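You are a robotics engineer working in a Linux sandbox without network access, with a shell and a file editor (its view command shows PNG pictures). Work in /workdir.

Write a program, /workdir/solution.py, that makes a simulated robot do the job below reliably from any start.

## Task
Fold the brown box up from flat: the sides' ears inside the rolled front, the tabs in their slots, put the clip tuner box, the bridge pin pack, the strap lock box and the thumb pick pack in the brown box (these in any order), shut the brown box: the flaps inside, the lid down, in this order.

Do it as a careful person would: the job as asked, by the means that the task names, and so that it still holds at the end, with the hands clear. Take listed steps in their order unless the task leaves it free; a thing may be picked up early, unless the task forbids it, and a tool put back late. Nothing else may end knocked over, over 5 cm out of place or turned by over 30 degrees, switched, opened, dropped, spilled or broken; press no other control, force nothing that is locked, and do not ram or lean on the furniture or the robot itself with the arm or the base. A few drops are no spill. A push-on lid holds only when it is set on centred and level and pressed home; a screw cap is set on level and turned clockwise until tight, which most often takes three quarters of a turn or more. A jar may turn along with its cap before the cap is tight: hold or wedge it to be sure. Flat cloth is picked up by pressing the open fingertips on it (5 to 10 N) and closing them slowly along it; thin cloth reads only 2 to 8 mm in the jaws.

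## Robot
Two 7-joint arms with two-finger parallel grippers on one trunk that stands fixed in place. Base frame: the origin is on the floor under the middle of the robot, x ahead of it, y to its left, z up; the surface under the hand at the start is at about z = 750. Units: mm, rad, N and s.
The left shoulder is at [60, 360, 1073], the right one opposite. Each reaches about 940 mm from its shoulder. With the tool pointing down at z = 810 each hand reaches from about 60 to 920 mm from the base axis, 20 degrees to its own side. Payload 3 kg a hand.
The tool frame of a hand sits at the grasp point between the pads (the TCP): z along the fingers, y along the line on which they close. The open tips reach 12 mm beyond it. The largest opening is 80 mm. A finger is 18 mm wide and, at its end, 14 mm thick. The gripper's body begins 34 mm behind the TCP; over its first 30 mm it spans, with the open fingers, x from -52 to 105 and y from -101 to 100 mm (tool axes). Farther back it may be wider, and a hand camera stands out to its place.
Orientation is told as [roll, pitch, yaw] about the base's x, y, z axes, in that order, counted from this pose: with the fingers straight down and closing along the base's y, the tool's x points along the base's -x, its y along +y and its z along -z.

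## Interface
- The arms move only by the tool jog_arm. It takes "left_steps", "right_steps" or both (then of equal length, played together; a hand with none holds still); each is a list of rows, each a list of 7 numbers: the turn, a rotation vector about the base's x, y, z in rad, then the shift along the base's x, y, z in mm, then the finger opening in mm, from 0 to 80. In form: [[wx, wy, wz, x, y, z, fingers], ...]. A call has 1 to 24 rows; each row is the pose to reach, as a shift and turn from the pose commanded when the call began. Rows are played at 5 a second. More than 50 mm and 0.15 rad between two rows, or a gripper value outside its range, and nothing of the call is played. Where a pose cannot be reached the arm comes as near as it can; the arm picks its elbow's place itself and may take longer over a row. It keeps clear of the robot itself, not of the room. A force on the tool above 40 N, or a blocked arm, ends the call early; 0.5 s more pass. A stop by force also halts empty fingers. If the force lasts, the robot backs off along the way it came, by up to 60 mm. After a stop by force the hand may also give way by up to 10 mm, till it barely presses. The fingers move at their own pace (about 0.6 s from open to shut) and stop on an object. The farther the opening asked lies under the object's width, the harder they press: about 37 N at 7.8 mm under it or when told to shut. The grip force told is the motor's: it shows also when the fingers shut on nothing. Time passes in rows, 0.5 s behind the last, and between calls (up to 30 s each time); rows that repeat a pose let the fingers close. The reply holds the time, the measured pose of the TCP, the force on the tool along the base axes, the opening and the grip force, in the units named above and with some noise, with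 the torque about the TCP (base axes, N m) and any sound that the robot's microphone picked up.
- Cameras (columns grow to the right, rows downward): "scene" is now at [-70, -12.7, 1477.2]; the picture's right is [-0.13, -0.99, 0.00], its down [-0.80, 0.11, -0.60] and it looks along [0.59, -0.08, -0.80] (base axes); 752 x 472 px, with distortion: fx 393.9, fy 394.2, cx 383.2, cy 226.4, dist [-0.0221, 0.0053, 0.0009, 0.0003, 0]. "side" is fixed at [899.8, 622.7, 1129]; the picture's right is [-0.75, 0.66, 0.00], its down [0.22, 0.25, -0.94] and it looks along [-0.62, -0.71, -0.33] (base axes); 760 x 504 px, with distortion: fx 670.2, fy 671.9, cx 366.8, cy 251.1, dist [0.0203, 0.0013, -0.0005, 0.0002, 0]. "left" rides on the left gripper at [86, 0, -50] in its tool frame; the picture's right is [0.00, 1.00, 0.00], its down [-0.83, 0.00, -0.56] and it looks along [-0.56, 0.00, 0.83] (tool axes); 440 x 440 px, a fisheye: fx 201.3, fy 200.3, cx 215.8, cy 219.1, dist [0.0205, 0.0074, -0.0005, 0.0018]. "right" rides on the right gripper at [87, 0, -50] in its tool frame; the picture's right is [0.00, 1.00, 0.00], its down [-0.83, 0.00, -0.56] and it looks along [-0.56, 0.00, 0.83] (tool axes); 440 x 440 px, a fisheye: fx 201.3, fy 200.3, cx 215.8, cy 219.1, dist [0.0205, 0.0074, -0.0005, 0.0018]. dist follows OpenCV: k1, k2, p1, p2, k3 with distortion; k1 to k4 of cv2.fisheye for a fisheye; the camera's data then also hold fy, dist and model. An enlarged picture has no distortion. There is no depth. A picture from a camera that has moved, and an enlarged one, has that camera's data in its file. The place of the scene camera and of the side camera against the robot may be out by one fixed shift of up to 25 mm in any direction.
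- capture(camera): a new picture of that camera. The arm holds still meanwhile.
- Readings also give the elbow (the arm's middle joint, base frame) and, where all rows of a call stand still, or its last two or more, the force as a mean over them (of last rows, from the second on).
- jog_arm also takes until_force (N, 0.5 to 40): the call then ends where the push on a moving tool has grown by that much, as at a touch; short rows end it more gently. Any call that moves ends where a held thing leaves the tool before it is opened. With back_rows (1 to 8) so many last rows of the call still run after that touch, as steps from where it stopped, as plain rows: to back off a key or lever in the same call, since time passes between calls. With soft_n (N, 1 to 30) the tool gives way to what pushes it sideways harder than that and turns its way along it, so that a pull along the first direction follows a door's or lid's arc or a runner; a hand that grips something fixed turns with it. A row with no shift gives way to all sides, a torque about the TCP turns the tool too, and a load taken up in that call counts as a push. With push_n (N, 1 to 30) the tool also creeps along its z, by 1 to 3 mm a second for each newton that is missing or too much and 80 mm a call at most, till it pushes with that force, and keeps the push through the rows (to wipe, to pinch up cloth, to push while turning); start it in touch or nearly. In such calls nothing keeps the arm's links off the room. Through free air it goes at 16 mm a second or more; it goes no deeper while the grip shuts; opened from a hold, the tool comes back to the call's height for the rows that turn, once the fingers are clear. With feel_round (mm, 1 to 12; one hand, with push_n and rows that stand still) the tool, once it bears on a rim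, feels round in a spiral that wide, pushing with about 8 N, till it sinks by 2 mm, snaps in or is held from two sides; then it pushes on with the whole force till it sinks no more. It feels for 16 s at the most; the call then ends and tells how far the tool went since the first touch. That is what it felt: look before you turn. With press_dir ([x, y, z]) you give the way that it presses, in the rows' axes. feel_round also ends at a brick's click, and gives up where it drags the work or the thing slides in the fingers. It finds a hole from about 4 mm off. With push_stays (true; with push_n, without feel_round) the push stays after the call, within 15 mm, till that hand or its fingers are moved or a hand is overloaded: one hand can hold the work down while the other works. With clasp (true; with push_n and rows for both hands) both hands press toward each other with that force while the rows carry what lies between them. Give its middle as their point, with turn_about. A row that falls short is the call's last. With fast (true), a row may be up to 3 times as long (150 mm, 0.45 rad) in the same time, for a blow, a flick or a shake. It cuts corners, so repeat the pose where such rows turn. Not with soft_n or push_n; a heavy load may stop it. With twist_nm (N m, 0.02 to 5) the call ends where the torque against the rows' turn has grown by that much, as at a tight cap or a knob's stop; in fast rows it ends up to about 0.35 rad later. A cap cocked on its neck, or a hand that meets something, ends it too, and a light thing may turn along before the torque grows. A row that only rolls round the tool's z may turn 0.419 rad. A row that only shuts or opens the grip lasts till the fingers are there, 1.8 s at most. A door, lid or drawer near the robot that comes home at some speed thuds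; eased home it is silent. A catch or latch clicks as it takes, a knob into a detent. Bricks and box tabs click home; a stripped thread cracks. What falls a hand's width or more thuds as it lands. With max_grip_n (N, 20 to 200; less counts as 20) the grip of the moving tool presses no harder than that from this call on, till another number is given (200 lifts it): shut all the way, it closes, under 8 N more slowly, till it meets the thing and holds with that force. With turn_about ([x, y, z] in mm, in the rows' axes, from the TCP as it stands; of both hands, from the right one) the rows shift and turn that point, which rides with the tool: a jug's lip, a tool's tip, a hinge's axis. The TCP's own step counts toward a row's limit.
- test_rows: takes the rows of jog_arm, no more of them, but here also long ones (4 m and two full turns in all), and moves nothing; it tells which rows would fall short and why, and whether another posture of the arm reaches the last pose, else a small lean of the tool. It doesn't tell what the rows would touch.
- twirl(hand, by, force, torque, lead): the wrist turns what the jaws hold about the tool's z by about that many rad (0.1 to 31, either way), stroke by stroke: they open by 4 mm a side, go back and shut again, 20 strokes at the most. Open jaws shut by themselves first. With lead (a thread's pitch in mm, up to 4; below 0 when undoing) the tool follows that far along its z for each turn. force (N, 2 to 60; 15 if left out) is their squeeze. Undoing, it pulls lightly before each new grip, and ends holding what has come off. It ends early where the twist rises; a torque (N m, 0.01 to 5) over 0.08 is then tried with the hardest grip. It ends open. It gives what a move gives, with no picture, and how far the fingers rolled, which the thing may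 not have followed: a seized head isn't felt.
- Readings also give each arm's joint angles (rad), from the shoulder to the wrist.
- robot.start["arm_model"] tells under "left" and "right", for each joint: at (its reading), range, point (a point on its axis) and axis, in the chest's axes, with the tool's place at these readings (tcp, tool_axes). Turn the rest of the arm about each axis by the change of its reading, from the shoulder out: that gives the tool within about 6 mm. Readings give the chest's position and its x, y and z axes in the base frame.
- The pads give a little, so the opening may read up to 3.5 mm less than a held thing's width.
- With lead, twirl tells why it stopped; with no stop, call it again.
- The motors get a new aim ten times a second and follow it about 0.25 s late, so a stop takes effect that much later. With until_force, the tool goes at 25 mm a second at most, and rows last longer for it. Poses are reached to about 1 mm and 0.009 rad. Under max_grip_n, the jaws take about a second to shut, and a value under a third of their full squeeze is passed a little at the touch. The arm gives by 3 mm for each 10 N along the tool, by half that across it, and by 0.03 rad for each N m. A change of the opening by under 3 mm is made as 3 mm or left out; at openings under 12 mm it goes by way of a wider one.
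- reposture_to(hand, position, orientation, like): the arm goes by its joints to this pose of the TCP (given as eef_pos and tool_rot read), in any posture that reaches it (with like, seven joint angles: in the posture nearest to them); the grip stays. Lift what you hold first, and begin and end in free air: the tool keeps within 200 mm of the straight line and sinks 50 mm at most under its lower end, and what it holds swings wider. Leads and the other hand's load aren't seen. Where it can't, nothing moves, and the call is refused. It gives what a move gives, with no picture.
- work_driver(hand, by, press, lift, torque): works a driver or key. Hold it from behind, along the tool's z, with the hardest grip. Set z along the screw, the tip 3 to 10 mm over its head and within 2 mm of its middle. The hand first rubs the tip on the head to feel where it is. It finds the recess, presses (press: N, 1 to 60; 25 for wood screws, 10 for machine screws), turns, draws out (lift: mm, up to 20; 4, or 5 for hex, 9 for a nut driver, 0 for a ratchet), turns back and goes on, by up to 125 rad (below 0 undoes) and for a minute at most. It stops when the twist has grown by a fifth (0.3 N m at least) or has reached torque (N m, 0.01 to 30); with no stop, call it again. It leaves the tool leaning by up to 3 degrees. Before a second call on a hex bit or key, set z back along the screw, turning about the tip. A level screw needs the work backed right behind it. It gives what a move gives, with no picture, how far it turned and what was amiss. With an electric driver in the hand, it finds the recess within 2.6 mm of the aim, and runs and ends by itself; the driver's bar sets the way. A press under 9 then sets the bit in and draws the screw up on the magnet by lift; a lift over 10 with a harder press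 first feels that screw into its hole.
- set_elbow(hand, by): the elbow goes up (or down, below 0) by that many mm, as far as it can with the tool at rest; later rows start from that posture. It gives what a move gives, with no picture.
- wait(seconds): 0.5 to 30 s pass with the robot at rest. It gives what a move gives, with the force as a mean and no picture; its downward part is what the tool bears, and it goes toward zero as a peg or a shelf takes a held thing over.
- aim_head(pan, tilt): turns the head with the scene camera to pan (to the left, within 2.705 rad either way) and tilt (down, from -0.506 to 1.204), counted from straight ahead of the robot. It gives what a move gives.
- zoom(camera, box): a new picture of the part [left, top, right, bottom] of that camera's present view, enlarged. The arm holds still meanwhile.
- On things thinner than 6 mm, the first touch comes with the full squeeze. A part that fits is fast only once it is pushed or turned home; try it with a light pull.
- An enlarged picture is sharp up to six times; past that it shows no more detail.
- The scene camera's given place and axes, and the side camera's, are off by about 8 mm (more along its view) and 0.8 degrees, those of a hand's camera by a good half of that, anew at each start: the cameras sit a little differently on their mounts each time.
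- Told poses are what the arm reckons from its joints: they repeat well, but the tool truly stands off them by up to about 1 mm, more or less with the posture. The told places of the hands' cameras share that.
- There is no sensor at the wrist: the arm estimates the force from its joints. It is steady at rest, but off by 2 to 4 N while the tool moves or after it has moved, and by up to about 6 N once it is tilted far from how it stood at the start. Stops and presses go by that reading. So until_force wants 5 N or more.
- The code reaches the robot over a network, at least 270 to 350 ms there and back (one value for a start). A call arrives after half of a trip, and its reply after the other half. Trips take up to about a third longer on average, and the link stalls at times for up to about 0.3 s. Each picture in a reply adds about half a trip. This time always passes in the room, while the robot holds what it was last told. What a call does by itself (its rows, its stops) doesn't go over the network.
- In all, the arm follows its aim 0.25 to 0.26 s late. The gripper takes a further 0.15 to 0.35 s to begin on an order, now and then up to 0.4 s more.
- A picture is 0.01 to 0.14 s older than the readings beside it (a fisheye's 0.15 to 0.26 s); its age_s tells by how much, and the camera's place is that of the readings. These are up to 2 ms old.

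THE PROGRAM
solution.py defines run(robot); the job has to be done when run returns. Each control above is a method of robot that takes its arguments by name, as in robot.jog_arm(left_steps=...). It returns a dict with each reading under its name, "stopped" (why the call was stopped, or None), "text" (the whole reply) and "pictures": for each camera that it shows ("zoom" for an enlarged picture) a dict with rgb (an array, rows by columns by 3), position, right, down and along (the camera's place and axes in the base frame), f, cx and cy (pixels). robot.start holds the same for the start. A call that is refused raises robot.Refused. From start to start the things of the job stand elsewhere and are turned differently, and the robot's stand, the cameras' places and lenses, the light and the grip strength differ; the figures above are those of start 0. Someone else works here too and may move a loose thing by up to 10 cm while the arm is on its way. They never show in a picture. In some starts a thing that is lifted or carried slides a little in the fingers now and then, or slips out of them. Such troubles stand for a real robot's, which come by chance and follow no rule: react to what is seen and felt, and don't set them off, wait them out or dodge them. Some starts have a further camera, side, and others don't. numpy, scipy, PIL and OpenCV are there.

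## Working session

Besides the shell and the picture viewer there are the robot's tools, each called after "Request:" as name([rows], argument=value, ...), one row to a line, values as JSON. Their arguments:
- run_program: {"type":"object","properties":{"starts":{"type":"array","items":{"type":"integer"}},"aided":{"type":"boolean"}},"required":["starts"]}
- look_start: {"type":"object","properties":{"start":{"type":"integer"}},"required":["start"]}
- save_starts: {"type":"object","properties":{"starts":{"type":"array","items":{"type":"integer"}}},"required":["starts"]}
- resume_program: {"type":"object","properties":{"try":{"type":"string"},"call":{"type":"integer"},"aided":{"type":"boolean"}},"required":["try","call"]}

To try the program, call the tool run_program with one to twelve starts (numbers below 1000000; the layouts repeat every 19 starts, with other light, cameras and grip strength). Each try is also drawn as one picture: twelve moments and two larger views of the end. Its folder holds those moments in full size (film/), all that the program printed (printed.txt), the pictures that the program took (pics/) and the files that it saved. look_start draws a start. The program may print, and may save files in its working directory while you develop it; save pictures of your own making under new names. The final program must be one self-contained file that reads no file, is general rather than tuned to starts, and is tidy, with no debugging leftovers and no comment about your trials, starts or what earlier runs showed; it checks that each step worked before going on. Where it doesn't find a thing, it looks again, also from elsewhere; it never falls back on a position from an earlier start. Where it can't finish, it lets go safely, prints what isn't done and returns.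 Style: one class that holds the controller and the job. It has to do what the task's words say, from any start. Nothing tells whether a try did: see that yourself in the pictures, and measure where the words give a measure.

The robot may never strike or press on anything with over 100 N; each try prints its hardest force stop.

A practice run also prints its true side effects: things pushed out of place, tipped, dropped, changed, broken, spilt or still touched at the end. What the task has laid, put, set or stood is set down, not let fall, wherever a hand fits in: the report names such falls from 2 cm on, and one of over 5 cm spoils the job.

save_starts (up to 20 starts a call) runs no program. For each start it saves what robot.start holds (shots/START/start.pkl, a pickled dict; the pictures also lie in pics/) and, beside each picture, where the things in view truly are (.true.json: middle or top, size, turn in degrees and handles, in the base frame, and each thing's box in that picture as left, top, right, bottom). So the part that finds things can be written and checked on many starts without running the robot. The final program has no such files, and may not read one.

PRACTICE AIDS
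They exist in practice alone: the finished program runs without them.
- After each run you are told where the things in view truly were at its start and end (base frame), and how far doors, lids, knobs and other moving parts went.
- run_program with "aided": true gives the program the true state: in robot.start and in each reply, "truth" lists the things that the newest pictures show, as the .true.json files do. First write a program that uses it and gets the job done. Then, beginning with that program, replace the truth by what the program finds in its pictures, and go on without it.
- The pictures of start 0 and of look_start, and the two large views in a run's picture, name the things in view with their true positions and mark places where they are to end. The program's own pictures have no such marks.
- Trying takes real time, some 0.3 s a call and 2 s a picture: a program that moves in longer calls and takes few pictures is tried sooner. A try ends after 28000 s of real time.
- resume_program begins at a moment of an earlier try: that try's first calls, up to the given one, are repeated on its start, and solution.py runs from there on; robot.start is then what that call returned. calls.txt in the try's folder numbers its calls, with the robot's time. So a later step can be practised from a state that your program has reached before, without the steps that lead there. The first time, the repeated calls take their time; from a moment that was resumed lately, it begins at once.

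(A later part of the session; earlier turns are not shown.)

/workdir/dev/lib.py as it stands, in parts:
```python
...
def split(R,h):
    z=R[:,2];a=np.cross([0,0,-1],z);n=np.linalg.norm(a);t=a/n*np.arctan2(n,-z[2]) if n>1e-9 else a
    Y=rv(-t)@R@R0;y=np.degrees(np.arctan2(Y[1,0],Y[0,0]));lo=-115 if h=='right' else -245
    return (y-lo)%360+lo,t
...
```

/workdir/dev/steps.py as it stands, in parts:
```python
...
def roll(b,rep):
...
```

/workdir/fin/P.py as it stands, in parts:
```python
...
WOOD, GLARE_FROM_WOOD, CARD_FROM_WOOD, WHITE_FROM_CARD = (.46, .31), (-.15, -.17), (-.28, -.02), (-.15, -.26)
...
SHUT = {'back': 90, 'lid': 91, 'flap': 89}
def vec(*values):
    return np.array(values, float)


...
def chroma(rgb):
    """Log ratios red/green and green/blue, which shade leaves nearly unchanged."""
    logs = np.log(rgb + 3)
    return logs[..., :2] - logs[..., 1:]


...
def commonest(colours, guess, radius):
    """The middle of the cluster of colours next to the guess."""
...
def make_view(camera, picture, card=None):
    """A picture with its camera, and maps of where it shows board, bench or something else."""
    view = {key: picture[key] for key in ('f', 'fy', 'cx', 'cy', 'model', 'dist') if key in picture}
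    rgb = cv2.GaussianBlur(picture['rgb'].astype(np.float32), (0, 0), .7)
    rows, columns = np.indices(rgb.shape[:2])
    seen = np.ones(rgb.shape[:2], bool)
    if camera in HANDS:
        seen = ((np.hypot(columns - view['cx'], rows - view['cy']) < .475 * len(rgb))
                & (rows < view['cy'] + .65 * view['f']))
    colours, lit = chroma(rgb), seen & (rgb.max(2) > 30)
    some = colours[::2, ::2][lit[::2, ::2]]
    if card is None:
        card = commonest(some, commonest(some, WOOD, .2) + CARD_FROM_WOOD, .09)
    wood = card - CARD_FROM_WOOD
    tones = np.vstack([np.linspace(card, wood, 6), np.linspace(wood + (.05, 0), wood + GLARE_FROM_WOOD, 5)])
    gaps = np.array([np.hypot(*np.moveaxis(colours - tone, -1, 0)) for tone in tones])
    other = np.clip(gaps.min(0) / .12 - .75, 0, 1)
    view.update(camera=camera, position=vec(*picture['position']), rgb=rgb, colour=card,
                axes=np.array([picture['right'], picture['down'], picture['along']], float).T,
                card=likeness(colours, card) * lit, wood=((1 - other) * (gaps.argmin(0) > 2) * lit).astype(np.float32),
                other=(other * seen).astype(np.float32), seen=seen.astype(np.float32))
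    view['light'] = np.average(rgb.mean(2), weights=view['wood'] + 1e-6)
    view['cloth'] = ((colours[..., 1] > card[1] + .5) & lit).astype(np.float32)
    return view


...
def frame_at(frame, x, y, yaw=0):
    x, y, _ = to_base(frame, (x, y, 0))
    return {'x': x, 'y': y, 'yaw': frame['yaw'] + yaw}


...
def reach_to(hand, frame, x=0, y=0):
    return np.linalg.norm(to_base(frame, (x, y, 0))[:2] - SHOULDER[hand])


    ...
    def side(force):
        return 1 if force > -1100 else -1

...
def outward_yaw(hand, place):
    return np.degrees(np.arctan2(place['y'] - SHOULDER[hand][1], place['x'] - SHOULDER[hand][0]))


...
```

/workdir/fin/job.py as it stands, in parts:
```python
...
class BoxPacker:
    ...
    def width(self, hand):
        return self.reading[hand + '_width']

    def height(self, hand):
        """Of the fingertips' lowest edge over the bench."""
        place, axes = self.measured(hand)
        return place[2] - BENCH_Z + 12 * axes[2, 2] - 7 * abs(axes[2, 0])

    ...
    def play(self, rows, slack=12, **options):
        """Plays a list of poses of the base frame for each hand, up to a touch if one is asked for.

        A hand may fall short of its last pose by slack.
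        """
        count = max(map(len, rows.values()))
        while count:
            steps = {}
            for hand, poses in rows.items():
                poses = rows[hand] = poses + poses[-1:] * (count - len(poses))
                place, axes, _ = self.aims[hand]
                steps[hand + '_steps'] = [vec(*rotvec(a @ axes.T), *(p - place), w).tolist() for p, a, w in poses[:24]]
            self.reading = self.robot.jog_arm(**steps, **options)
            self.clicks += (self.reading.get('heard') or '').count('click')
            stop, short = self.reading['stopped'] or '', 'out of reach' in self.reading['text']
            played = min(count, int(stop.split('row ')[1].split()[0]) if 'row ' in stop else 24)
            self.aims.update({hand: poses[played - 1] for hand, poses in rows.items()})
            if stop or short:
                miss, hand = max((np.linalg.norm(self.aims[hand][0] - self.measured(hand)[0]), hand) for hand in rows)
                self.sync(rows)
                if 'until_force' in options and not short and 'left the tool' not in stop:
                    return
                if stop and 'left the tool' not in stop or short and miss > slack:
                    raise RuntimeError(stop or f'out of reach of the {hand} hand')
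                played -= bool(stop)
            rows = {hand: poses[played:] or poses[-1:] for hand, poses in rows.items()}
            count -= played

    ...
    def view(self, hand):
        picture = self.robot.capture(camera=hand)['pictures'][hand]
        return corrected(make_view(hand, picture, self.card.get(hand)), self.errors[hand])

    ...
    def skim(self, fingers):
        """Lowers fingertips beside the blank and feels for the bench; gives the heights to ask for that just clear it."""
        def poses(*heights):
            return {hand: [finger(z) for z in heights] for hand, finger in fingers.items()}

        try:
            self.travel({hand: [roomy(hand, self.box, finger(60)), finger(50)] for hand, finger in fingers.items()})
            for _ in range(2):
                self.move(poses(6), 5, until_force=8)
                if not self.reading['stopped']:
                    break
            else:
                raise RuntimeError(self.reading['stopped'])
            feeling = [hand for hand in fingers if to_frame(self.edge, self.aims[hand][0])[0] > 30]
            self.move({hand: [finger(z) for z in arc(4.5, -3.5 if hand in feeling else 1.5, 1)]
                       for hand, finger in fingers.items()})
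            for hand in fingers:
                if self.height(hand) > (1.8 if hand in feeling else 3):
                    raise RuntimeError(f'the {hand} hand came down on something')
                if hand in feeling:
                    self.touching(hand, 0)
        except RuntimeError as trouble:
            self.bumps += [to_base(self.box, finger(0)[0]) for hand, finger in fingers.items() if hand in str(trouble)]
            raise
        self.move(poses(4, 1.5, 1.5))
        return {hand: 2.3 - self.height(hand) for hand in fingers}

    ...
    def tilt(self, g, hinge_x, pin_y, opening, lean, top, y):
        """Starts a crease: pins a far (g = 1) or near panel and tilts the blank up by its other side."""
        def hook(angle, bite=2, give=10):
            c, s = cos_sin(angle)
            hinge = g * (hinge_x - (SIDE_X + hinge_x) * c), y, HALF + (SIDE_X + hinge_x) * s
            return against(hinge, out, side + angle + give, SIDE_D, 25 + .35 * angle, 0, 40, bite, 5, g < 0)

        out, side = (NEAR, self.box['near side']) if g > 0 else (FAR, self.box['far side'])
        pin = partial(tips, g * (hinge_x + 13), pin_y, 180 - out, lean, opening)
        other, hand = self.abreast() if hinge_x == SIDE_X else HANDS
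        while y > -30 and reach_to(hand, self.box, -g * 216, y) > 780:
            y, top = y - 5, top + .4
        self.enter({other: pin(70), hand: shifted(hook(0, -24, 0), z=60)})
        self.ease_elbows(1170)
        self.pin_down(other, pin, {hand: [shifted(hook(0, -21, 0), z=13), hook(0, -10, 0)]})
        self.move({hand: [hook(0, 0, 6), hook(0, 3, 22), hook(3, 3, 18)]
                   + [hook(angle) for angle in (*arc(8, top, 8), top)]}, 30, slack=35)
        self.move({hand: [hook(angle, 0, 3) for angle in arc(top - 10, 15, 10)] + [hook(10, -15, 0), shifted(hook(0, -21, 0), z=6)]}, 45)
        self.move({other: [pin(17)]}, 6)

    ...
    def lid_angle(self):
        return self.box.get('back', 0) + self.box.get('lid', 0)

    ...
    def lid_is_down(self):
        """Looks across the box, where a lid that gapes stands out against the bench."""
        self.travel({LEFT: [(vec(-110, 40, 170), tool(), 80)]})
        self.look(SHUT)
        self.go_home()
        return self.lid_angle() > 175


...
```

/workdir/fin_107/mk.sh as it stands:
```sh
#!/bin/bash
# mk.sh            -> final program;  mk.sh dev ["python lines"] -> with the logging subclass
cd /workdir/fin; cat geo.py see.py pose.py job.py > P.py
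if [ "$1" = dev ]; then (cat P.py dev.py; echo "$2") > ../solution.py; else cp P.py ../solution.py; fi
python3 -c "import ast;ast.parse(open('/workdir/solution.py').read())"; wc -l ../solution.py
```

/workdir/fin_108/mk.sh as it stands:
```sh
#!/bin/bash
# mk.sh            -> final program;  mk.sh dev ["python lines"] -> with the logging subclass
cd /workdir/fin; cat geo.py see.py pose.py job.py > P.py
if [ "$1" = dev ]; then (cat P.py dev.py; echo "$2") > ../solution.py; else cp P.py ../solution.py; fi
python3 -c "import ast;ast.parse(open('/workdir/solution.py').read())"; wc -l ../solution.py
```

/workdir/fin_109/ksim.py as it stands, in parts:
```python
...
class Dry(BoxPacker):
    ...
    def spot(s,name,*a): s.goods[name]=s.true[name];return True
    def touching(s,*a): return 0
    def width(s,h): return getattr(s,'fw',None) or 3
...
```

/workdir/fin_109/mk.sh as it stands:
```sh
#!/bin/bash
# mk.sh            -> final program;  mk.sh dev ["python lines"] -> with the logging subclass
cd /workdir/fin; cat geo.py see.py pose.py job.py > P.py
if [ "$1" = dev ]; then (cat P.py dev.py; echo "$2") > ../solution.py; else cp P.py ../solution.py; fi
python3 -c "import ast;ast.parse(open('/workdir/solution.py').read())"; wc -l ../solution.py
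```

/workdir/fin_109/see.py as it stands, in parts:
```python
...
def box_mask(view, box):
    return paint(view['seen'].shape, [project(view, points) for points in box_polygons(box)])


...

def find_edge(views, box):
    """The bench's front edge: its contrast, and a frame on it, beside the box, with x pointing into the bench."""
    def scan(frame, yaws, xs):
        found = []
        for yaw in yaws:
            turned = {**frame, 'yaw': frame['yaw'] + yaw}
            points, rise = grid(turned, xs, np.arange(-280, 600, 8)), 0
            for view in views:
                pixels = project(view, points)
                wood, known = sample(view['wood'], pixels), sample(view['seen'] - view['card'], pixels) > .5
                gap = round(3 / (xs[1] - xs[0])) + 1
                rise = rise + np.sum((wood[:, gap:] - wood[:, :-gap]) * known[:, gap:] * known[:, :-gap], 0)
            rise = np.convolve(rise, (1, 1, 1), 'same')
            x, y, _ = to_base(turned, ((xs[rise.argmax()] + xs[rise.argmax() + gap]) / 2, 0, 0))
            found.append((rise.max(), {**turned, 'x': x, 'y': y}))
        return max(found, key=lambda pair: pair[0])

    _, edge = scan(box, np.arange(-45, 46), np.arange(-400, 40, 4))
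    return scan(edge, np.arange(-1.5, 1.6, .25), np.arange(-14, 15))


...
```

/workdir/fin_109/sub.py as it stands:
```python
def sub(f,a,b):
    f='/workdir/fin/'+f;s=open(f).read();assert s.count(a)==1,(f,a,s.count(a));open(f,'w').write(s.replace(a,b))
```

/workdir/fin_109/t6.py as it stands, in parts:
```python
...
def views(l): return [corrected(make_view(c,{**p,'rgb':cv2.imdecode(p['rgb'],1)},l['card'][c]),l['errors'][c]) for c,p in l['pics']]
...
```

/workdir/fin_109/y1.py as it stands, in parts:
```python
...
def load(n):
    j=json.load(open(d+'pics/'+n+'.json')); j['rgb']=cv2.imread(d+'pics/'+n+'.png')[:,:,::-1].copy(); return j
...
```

```bash
cd /workdir/fin; cat > e10.py <<'E'
from sub import sub
sub('job.py',"""                if 'until_force' in options and not short and 'left the tool' not in stop:
                    return
                if stop and 'left the tool' not in stop or short and miss > slack:
""","""                if 'until_force' in options and not short and 'left the tool' not in stop:
                    return
                still_held = 'left the tool' in stop and all(self.width(key) > 1 for key in rows if f'{key} hand' in stop)
                if stop and not still_held or short and miss > slack:
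""")
sub('job.py',"""            for hand in fingers:
                if self.height(hand) > (1.8 if hand in feeling else 3):
                    raise RuntimeError(f'the {hand} hand came down on something')
                if hand in feeling:
""","""            past_the_end = [hand for hand in fingers if self.height(hand) < -2.5]
            for hand in fingers:
                if self.height(hand) > (1.8 if hand in feeling else 3):
                    raise RuntimeError(f'the {hand} hand came down on something')
                if hand in feeling and hand not in past_the_end:
""")
sub('job.py',"return {hand: 2.3 - self.height(hand) for hand in fingers}","return {hand: (3 if hand in past_the_end else 2.3) - self.height(hand) for hand in fingers}")
sub('job.py',"""        while y > -30 and reach_to(hand, self.box, -g * 216, y) > 780:
""","""        while y > -30 and (reach_to(hand, self.box, -g * 216, y) > 780
                           or outward_yaw(hand, frame_at(self.box, -g * 96, y)) > 58.5):
""")
sub('job.py',"""        return self.lid_angle() > 175
""","""        return self.lid_angle() > 160 and not lid_gapes(self.views[0], self.box)
""")
sub('see.py',"""def find_edge(views, box):""",'''def lid_gapes(view, box):
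    """Whether a view shows board in the strip round the shut box that a slightly open lid would cover."""
    shut, ajar = (box_mask(view, {**box, **SHUT, 'lid': SHUT['lid'] - angle}) for angle in (0, 9))
    strip = ajar * (1 - cv2.dilate(shut, np.ones((3, 3))))
    return np.sum(strip * view['card']) > .25 * strip.sum()


def find_edge(views, box):''')
E
python3 e10.py; for r in 106_start130 108_start168 109_start168; do python3 show.py ${r%%_*} ${r##*start} -p NONE | grep -v spot | head -12 | cut -c1-150; done; sed -n '/^def room_behind/,/^def off_colour/p' see.py
```

```text
== 106_start130
 16.6 at(141,-4,9.5) err(0.4,-1.1,-0.2) q0.97 F3,5 
  edge 267.6 -44.7 work(482,-35) 4
MARK #11 survey
  park bpp from(55,393,55) to(-20,430,35) lean-8
  TROUBLE a finger came down on something
     l[ 56 395  30] w68.8 F[1 0 2] q[-0.4  1.4  1.   1.  -1.2  1.1  0.9] r[  40 -280  192] w80.0 F[-1  1 -2] q[-1.  -0.8  1.3  2.6  1.   1.1 -1.4]
  shot 1 trouble fr=-0 to=-0 in=0 li=0 fl=0 fw=0 ffe=-0 nw=0 [-0.  1.  1.] 0.0
 51.8 at(141,-4,9.5) moved(-0,-0,0.0) err(0.3,-1.3,-0.2) q0.97 F3,4 
  park tpp from(142,310,11) to(152,128,9) lean-16
  ! 82.2 go_home:827 left hand out of reach, approached as far as the arm can: row 3 (row 3: the arm is stretched; short by 19.0 mm and 0.07 rad)
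     l[177 165 129] w56.0 F[ 1 -2  0] q[ 0.2  1.4  1.1  0.5 -1.1  1.4  0.1] r[  40 -280  192] w80.0 F[-1  1  0] q[-1.  -0.9  1.3  2.6  1.   1.1 -1.4]
== 108_start168
 16.5 at(140,-4,9.5) err(0.8,-0.2,-0.2) q0.98 F3,3 
  edge 269.1 -44.7 work(484,-35) 4
MARK #11 survey
  park bpp from(56,394,56) to(-19,430,35) lean-8
 60.1 at(140,-4,9.5) moved(-0,-0,-0.0) err(0.8,-0.3,-0.2) q0.97 F6,2 
  park tpp from(141,310,8) to(153,128,9) lean-16
  ! 91.0 go_home:834 left hand out of reach, approached as far as the arm can: row 3 (row 3: the arm is stretched; short by 20.0 mm and 0.07 rad)
     l[178 163 129] w56.5 F[ 2  0 -1] q[ 0.2  1.4  1.   0.5 -1.   1.4  0.1] r[  40 -280  193] w80.0 F[ 1 -1  1] q[-1.  -0.8  1.3  2.6  1.   1.1 -1.4]
 95.7 at(140,-4,9.4) moved(-0,-0,-0.0) err(0.5,-0.4,-0.2) q0.95 F3,4 
  contacts (71.3, 336) (80.8, -162)
  skim -0.0 0.9
== 109_start168
 15.4 at(140,-4,9.5) err(0.8,-0.2,-0.2) q0.97 F1,3 
  edge 269.0 -44.7 work(484,-35) 4
MARK #11 survey
  park bpp from(56,394,56) to(-19,430,35) lean-8
 56.0 at(140,-4,9.4) moved(-0,-0,-0.1) err(0.6,-0.4,-0.2) q0.96 F3,3 
  park tpp from(141,309,8) to(153,128,9) lean-16
  ! 85.1 go_home:834 left hand out of reach, approached as far as the arm can: row 3 (row 3: the arm is stretched; short by 20.0 mm and 0.07 rad)
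     l[178 164 129] w56.5 F[2 0 0] q[ 0.1  1.4  1.1  0.6 -1.1  1.4  0.2] r[  39 -280  192] w80.0 F[1 0 0] q[-1.  -0.8  1.3  2.6  1.   1.  -1.4]
 89.9 at(140,-4,9.4) moved(0,0,0.0) err(0.6,-0.4,-0.2) q0.96 F4,3 
  contacts (71.3, 336) (80.8, -162)
  skim 0.7 0.7
def room_behind(box, points):
    """How far the lid's end of the flat blank can advance before it is under each point; below 0 where it is already."""
    x, y, _ = to_frame(box, points).T
    return y - np.interp(abs(x), (47, 59, 64, 107, 108), (360, 319, 312, 296, -1e3))


def lying_on(views, box):
    """Points at which all views show a thing other than cloth on the far half of the blank's lid."""
    points = grid(box, np.arange(0, 108, 2), np.arange(180, 360, 2), 3)
    points = points[np.min([sample(view['other'] - view['cloth'], project(view, points)) for view in views], 0) > .5]
    return points[room_behind(box, points) < 0]


def off_colour(tints, name, palest, deepest):
```

```bash
cd /workdir/fin; ./mk.sh >/dev/null; cat > t19.py <<'E'
import sys,json,glob
from P import *
d=f'/workdir/runs/{sys.argv[1]}/pics/';ims=[]
for n in sys.argv[2:]:
    f=glob.glob(d+n+'*.png')[0];p=json.load(open(f[:-3]+'json'));p['rgb']=cv2.imread(f)[:,:,::-1].copy();v=make_view(f.split('_')[-1][:-4],p)
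    print(n,v['colour'],v['light'])
    ims.append(np.vstack([p['rgb'],(np.dstack([v['card'],v['other'],v['wood']])*255).astype(np.uint8)]))
cv2.imwrite('/tmp/v.png',np.hstack(ims)[:,:,::-1])
E
python3 t19.py 110_start187 003 004 011 012; sed -n 1,30p geo.py | grep -n "WOOD\|GLARE"; sed -n '/^def off_colour/,$p' see.py;  sed -n '/^def chroma/,/^def make_view/p' see.py; grep -n -A8 "^GOODS" geo.py
```

```text
003 [0.00885674 0.36008904] 96.20741
004 [0.1966176  0.32253408] 78.06428
011 [0.01058075 0.36405704] 97.38658
012 [0.19978523 0.32510567] 70.62599
def off_colour(tints, name, palest, deepest):
    """How far colours against white are from the shades of one of the goods."""
    colour = vec(*GOODS[name][1])
    return np.linalg.norm(tints - np.clip(tints @ colour / (colour @ colour), palest, deepest)[..., None] * colour, axis=-1)


def find_good(view, name, around, reach, step=2.5, turns=range(0, 180, 6)):
    """The best match for one of the goods lying within reach of a point: its score and its place."""
    height = GOODS[name][0][2]
    frame, half = {'x': around[0], 'y': around[1], 'yaw': 0}, round(62 / step)
    ticks = np.arange(-half - round(reach / step), half + round(reach / step) + 1) * step
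    pixels = project(view, grid(frame, ticks, ticks, height))
    other, seen, rgb = (sample(view[key], pixels) for key in ('other', 'seen', 'rgb'))
    white = view['colour'] + WHITE_FROM_CARD
    other = other * np.clip(2 - off_colour(chroma(rgb) - white, name, 0, 4) / .25, 0, 1).astype(np.float32)
    other = cv2.morphologyEx(other, cv2.MORPH_CLOSE, np.ones((round(6 / step) | 1,) * 2))
    mean = cv2.blur(rgb, (round(30 / step) | 1,) * 2)[half:-half, half:-half]
    off = {key: off_colour(chroma(mean) - white, key, .55, 1.2) for key in GOODS}
    doubt = (3 * np.maximum(off[name] - .12, 0) + 5 * (off[name] - np.min([*off.values()], 0))
             + np.maximum(1.25 - mean.mean(2) / view['light'], 0))
    sight = view['position'] - to_base(frame, (0, 0, 0))
    foot = np.clip(sight[:2] * height / sight[2], -18, 18)
    best = -np.inf, None
    for yaw in turns:
        top = (good_corners(name, {'x': 0, 'y': 0, 'yaw': yaw})[:, :2]).astype(np.float32)
        hull = cv2.convexHull(np.vstack([top, top + foot.astype(np.float32)]))[:, 0]
        shape = cv2.resize(paint((8 * half + 4,) * 2, [hull * 4 / step + 4 * half + 1.5]), None, fx=.25, fy=.25,
                           interpolation=cv2.INTER_AREA)
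        ring = cv2.dilate(shape, np.ones((2 * round(7 / step) + 1,) * 2)) - shape
        rim = shape - cv2.erode(shape, np.ones((2 * round(7 / step) + 1,) * 2))
        kernel = (rim / rim.sum() + shape / shape.sum()) / 2 - ring / ring.sum()
        _, score, _, (column, row) = cv2.minMaxLoc(cv2.matchTemplate(other + (1 - seen) / 2, kernel, cv2.TM_CCORR) - doubt)
        if score > best[0]:
            best = score, {'x': around[0] + ticks[half + column], 'y': around[1] + ticks[half + row], 'yaw': yaw}
    if step > 1:
        return find_good(view, name, (best[1]['x'], best[1]['y']), 14, 1, best[1]['yaw'] + np.arange(-12, 13, 1.5))
    return best
def chroma(rgb):
    """Log ratios red/green and green/blue, which shade leaves nearly unchanged."""
    logs = np.log(rgb + 3)
    return logs[..., :2] - logs[..., 1:]


def likeness(colours, colour, limit=.25):
    return np.clip(1.2 * (1 - np.linalg.norm(colours - colour, axis=-1) / limit), 0, 1).astype(np.float32)


def commonest(colours, guess, radius):
    """The middle of the cluster of colours next to the guess."""
    for limit in (radius, radius * .7, radius * .5):
        near = colours[np.linalg.norm(colours - guess, axis=1) < limit]
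        if len(near) > 100:
            guess = np.median(near, 0)
    return vec(*guess)


def make_view(camera, picture, card=None):
38:GOODS = {
39-    'clip tuner box': ((62, 45, 18), (-.24, -.31), 45, (-22.5, -31.5)),
40-    'bridge pin pack': ((55, 36, 16), (0, .02), 55, (35.5, -26.5)),
41-    'thumb pick pack': ((50, 40, 17), (-.22, .12), 50, (-33, 36.5)),
42-    'strap lock box': ((56, 42, 18), (.48, .02), 42, (25, 42)),
43-}
44-
45-# Colours as log ratios (red/green, green/blue), and how far each camera may sit off its told place.
46-WOOD, GLARE_FROM_WOOD, CARD_FROM_WOOD, WHITE_FROM_CARD = (.46, .31), (-.15, -.17), (-.28, -.02), (-.15, -.26)
```

View /tmp/v.png

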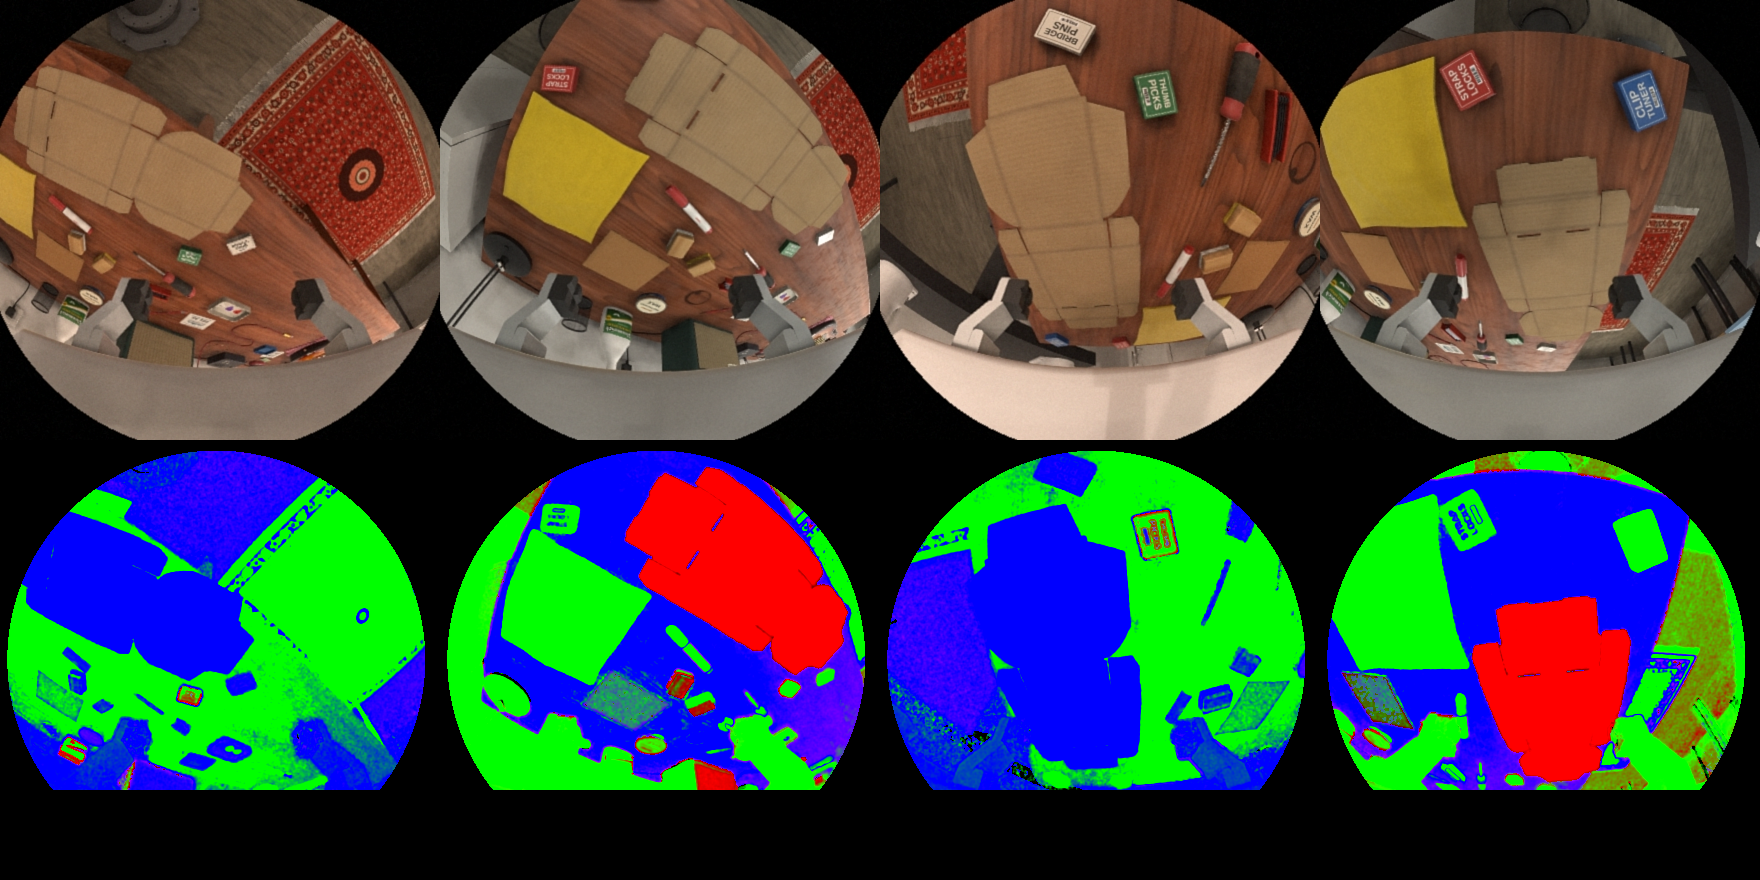

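```bash
cd /workdir/fin; ls /workdir/shots | wc -l; ls /workdir/runs | wc -l; cat > t20.py <<'E'
import sys,json,glob,os,pickle
from P import *
import multiprocessing as mp
def some_of(p,hand):
    rgb = cv2.GaussianBlur(p['rgb'].astype(np.float32), (0, 0), .7)
    rows, columns = np.indices(rgb.shape[:2]); seen = np.ones(rgb.shape[:2], bool)
    if hand: seen = ((np.hypot(columns - p['cx'], rows - p['cy']) < .475 * len(rgb)) & (rows < p['cy'] + .65 * p['f']))
    c, lit = chroma(rgb), seen & (rgb.max(2) > 30)
    body=c[395:425,170:270].reshape(-1,2) if hand else np.zeros((1,2))
    return c[::2, ::2][lit[::2, ::2]], np.median(body,0)
def load(f):
    p=json.load(open(f[:-3]+'json'));p['rgb']=cv2.imread(f)[:,:,::-1].copy();return p
def one(f):
    s,b=some_of(load(f),'scene' not in f);return f,s.astype(np.float16),b
if __name__=='__main__':
    F=[];seen=set()
    for d in sorted(glob.glob('/workdir/runs/*_start*'),key=lambda d:-int(d.split('/')[-1].split('_')[0])):
        n=d.split('start')[-1]
        fs=[f for k in('001_scene','003_left','004_right') for f in glob.glob(f'{d}/pics/{k}.png')]
        if len(fs)==3 and n not in seen: seen.add(n);F+=fs
    for d in glob.glob('/workdir/shots/*'):
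        F+=glob.glob(d+'/pics/*_scene.png')+glob.glob(d+'/pics/*_left.png')+glob.glob(d+'/pics/*_right.png')
    cv2.setNumThreads(1)
    with mp.Pool(2) as p: R=p.map(one,F)
    pickle.dump(R,open('/tmp/some.pkl','wb'));print(len(R),len(seen))
E
python3 t20.py; cat > t21.py <<'E'
import pickle
from P import *
R=pickle.load(open('/tmp/some.pkl','rb'))
def pair(colours):
    ticks=np.arange(-.2,.9,.02)
    counts=cv2.GaussianBlur(np.histogram2d(*colours.T,(ticks,ticks))[0],(0,0),1.5)
    both=counts*np.roll(counts,np.round(vec(*CARD_FROM_WOOD)/.02).astype(int),(0,1))
    i=np.unravel_index(both.argmax(),both.shape);g=ticks[list(i)]+.01
    b=both.copy();b[max(0,i[0]-5):i[0]+6,max(0,i[1]-5):i[1]+6]=0
    return g,b.max()/both.max()
O=[]
for f,s,b in R:
    s=s.astype(np.float32)
    old=commonest(s, commonest(s, WOOD, .2) + CARD_FROM_WOOD, .09);g,r=pair(s);new=commonest(s,g,.09);w=commonest(s,new-CARD_FROM_WOOD,.09)
    O.append((*new,*(new-w),*(new-b),r,'scene' in f,'runs' in f))
    if np.linalg.norm(old-new)>.03 or r>.3: print(f[9:],old.round(2),new.round(2),(new-w).round(2),(new-b).round(2),round(r,2))
O=np.array(O,float);np.set_printoptions(suppress=True,precision=2)
for sc in(0,1):
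  for ru in (0,1):
    o=O[(O[:,7]==sc)&(O[:,8]==ru)];print(sc,ru,len(o));print(np.percentile(o[:,:7],[0,2,50,98,100],axis=0))
E
python3 t21.py
```

```text
19
276
390 111
runs/110_start184/pics/001_scene.png [0.25 0.32] [0.25 0.32] [-0.29 -0.02] [0.25 0.32] 0.33
runs/110_start187/pics/001_scene.png [0.21 0.32] [0.21 0.32] [-0.3  -0.04] [0.21 0.32] 0.48
runs/110_start187/pics/003_left.png [0.01 0.36] [0.29 0.38] [-0.28 -0.01] [0.15 0.26] 0.15
runs/110_start186/pics/001_scene.png [0.16 0.34] [0.16 0.34] [-0.3  -0.01] [0.16 0.34] 0.39
runs/109_start168/pics/001_scene.png [0.18 0.32] [0.18 0.32] [-0.31 -0.04] [0.18 0.32] 0.87
runs/106_start130/pics/001_scene.png [0.23 0.36] [0.23 0.36] [-0.3  -0.04] [0.23 0.36] 0.65
runs/080_start35/pics/001_scene.png [0.17 0.29] [0.17 0.29] [-0.3  -0.04] [0.17 0.29] 0.33
runs/072_start16/pics/001_scene.png [0.15 0.25] [0.06 0.11] [-0.31 -0.07] [0.06 0.11] 0.74
shots/10/pics/000_left.png [0.18 0.3 ] [0.13 0.28] [-0.34 -0.04] [0.09 0.23] 0.4
shots/16/pics/000_scene.png [0.15 0.25] [0.06 0.11] [-0.31 -0.07] [0.06 0.11] 0.74
0 0 38
[[ 0.12  0.25 -0.34 -0.05  0.09  0.23  0.01]
 [ 0.13  0.25 -0.32 -0.05  0.13  0.24  0.01]
 [ 0.19  0.3  -0.29 -0.02  0.16  0.27  0.05]
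 [ 0.25  0.36 -0.28 -0.    0.17  0.28  0.29]
 [ 0.28  0.37 -0.28  0.    0.17  0.29  0.4 ]]
0 1 222
[[ 0.08  0.2  -0.32 -0.05  0.13  0.24  0.01]
 [ 0.1   0.22 -0.31 -0.04  0.14  0.25  0.01]
 [ 0.18  0.3  -0.29 -0.02  0.16  0.27  0.03]
 [ 0.25  0.38 -0.28  0.    0.18  0.29  0.13]
 [ 0.29  0.4  -0.27  0.01  0.18  0.29  0.22]]
1 0 19
[[ 0.06  0.11 -0.31 -0.07  0.06  0.11  0.05]
 [ 0.07  0.15 -0.31 -0.06  0.07  0.15  0.05]
 [ 0.18  0.28 -0.29 -0.02  0.18  0.28  0.13]
 [ 0.23  0.36 -0.28 -0.01  0.23  0.36  0.58]
 [ 0.23  0.36 -0.28 -0.01  0.23  0.36  0.74]]
1 1 111
[[ 0.06  0.11 -0.31 -0.07  0.06  0.11  0.03]
 [ 0.1   0.22 -0.31 -0.04  0.1   0.22  0.04]
 [ 0.18  0.3  -0.29 -0.02  0.18  0.3   0.11]
 [ 0.24  0.36 -0.28 -0.01  0.24  0.36  0.61]
 [ 0.25  0.39 -0.28 -0.01  0.25  0.39  0.87]]
```

```bash
cd /workdir/fin; cat > e11.py <<'E'
from sub import sub
import re
s=open('see.py').read()
a=s.index('def commonest');b=s.index('def make_view')
s=s[:a]+'''def card_colour(colours):
    """The board's colour under a camera's cast: the middle of the cluster that has the bench's cluster at its side."""
    ticks = np.arange(-.2, .9, .02)
    counts = cv2.GaussianBlur(np.histogram2d(*colours.T, (ticks, ticks))[0], (0, 0), 1.5)
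    middles = np.stack(np.meshgrid(ticks[:-1], ticks[:-1], indexing='ij'), -1) + .01
    pairs = counts * np.roll(counts, np.round(vec(*CARD_FROM_WOOD) / .02).astype(int), (0, 1))
    card = middles.reshape(-1, 2)[np.argmax(pairs * np.exp(-np.sum((middles - CARD) ** 2, -1) / .02))]
    for limit in (.09, .063, .045):
        near = colours[np.linalg.norm(colours - card, axis=1) < limit]
        if len(near) > 100:
            card = np.median(near, 0)
    return card


'''+s[b:]
open('see.py','w').write(s)
sub('see.py',"""    some = colours[::2, ::2][lit[::2, ::2]]
    if card is None:
        card = commonest(some, commonest(some, WOOD, .2) + CARD_FROM_WOOD, .09)
""","""    if card is None:
        card = card_colour(colours[::2, ::2][lit[::2, ::2]])
""")
sub('geo.py',"WOOD, GLARE_FROM_WOOD, CARD_FROM_WOOD, WHITE_FROM_CARD = (.46, .31),","CARD, GLARE_FROM_WOOD, CARD_FROM_WOOD, WHITE_FROM_CARD = (.18, .3),")
E
python3 e11.py; grep -n "commonest\|[^_]WOOD" *.py | grep -v "^[et][0-9]*.py\|^P.py"; ./mk.sh; cat > t21.py <<'E'
import pickle
from P import *
R=pickle.load(open('/tmp/some.pkl','rb'))
def commonest(colours, guess, radius):
    for limit in (radius, radius * .7, radius * .5):
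        near = colours[np.linalg.norm(colours - guess, axis=1) < limit]
        if len(near) > 100: guess = np.median(near, 0)
    return vec(*guess)
rng=np.random.default_rng(0);bad=0;n=0
for f,s,b in R:
    s=s.astype(np.float32)
    old=commonest(s, commonest(s, (.46,.31), .2) + CARD_FROM_WOOD, .09);new=card_colour(s)
    if np.linalg.norm(old-new)>.015 or 'scene' not in f and np.linalg.norm(new-b-(.16,.27))>.04: print(f[9:],old.round(2),new.round(2),(new-b).round(2))
    if 'runs' in f:
        for t in ((.33,.42),(.03,.18),(.33,.2),(.03,.42)):
            d=vec(*t)-new;x=card_colour(s+d);n+=1
            if np.linalg.norm(x-t)>.03: bad+=1;print('  shift',f[14:],t,x.round(2))
print(bad,n)
E
python3 t21.py | tail -40
```

```text
1587 ../solution.py
  shift 110_start187/pics/001_scene.png (0.33, 0.42) [0.24 0.29]
runs/110_start187/pics/003_left.png [0.01 0.36] [0.29 0.38] [0.15 0.26]
  shift 109_start168/pics/001_scene.png (0.33, 0.42) [0.24 0.29]
  shift 106_start127/pics/001_scene.png (0.33, 0.42) [0.25 0.3 ]
  shift 106_start130/pics/001_scene.png (0.33, 0.42) [0.23 0.29]
  shift 105_start72/pics/001_scene.png (0.33, 0.42) [0.24 0.3 ]
  shift 103_start104/pics/001_scene.png (0.33, 0.42) [0.25 0.29]
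  shift 080_start35/pics/001_scene.png (0.33, 0.42) [0.24 0.29]
  shift 072_start16/pics/001_scene.png (0.33, 0.42) [0.23 0.28]
  shift 072_start16/pics/003_left.png (0.33, 0.42) [0.23 0.28]
  shift 072_start2/pics/001_scene.png (0.33, 0.42) [0.25 0.29]
shots/10/pics/000_left.png [0.18 0.3 ] [0.13 0.28] [0.09 0.23]
10 1332
```

```bash
cd /workdir/fin; cp -r /workdir/fin /workdir/fin_110e; timeout 300 python3 ksim.py 5 17 16 2>&1 | cut -c1-220; ./mk.sh dev
```

```text
multiprocessing.pool.RemoteTraceback: 
"""
Traceback (most recent call last):
  File "/workdir/fin/ksim.py", line 114, in one
    with suppress(KeyError): j.run()
                             ~~~~~^^
  File "/workdir/fin/P.py", line 999, in run
    jobs[0][1]()
    ~~~~~~~~~~^^
  File "/workdir/fin/P.py", line 1044, in shut
    self.achieve('press the lid down', self.lid_is_down, self.press_lid)
    ~~~~~~~~~~~~^^^^^^^^^^^^^^^^^^^^^^^^^^^^^^^^^^^^^^^^^^^^^^^^^^^^^^^^
  File "/workdir/fin/ksim.py", line 111, in achieve
    s.robot.tag=('pack' if 'pack' in what else what.replace('fold the ','').replace('the ','')[:14])+str(list((expected or {'':''}).values())[0]);super().achieve(what,done,step,expected,attempts)
                                                                                                                                                  ~~~~~~~~~~~~~~~^^^^^^^^^^^^^^^^^^^^^^^^^^^^^^^^^^
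  File "/workdir/fin/P.py", line 967, in achieve
    if done():
       ~~~~^^
  File "/workdir/fin/P.py", line 1583, in lid_is_down
    return self.lid_angle() > 160 and not lid_gapes(self.views[0], self.box)
                                                    ~~~~~~~~~~^^^
IndexError: list index out of range
"""

The above exception was the direct cause of the following exception:

Traceback (most recent call last):
  File "/workdir/fin/ksim.py", line 125, in <module>
    for r in p.imap(partial(one,verbose=v),L): print(r,flush=True)
             ~~~~~~^^^^^^^^^^^^^^^^^^^^^^^^^^
IndexError: list index out of range
1767 ../solution.py
```

```bash
cd /workdir/fin; sed -i 's/^    def touching(s,\*a): return 0/&\n    def lid_is_down(s): return True/' ksim.py; ./mk.sh; timeout 300 python3 ksim.py 5 17 16 2>&1 | cut -c1-220; ./mk.sh dev
```

```text
1587 ../solution.py
5 work(376,-43) t=654 end=-360 strap(193,-277)>(190,-300)L0 clip (101,-301)>(260,-310)L20 C280,10+- bridg(74,458)>(180,500)L28 r:far side16 r:far wing18 l:near wing18 l:flap62
17 work(376,-43) t=692 end=-368 strap(229,-312)>(230,-320)L0 clip (116,-269)>(300,-270)L8 C280,10+- bridg(79,427)>(180,490)L28 thumb(171,374)>(210,370)L4 r:far side16 r:far wing18 l:near wing18 l:flap62
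16 work(490,-41) t=813 end=-350 bridg(122,398)>(40,420)L-8 thumb(223,330)>(110,420)L-16 C336,-70-+ clip (57,-285)>(280,-220)L0 thumb(110,420)>(70,390)L-8
     far side50: arms=8,enter834
     far wing18: r=0.02,2,tilt1210
     roll front in52: sing=-0.05,r,roll_fro1331
1767 ../solution.py
```

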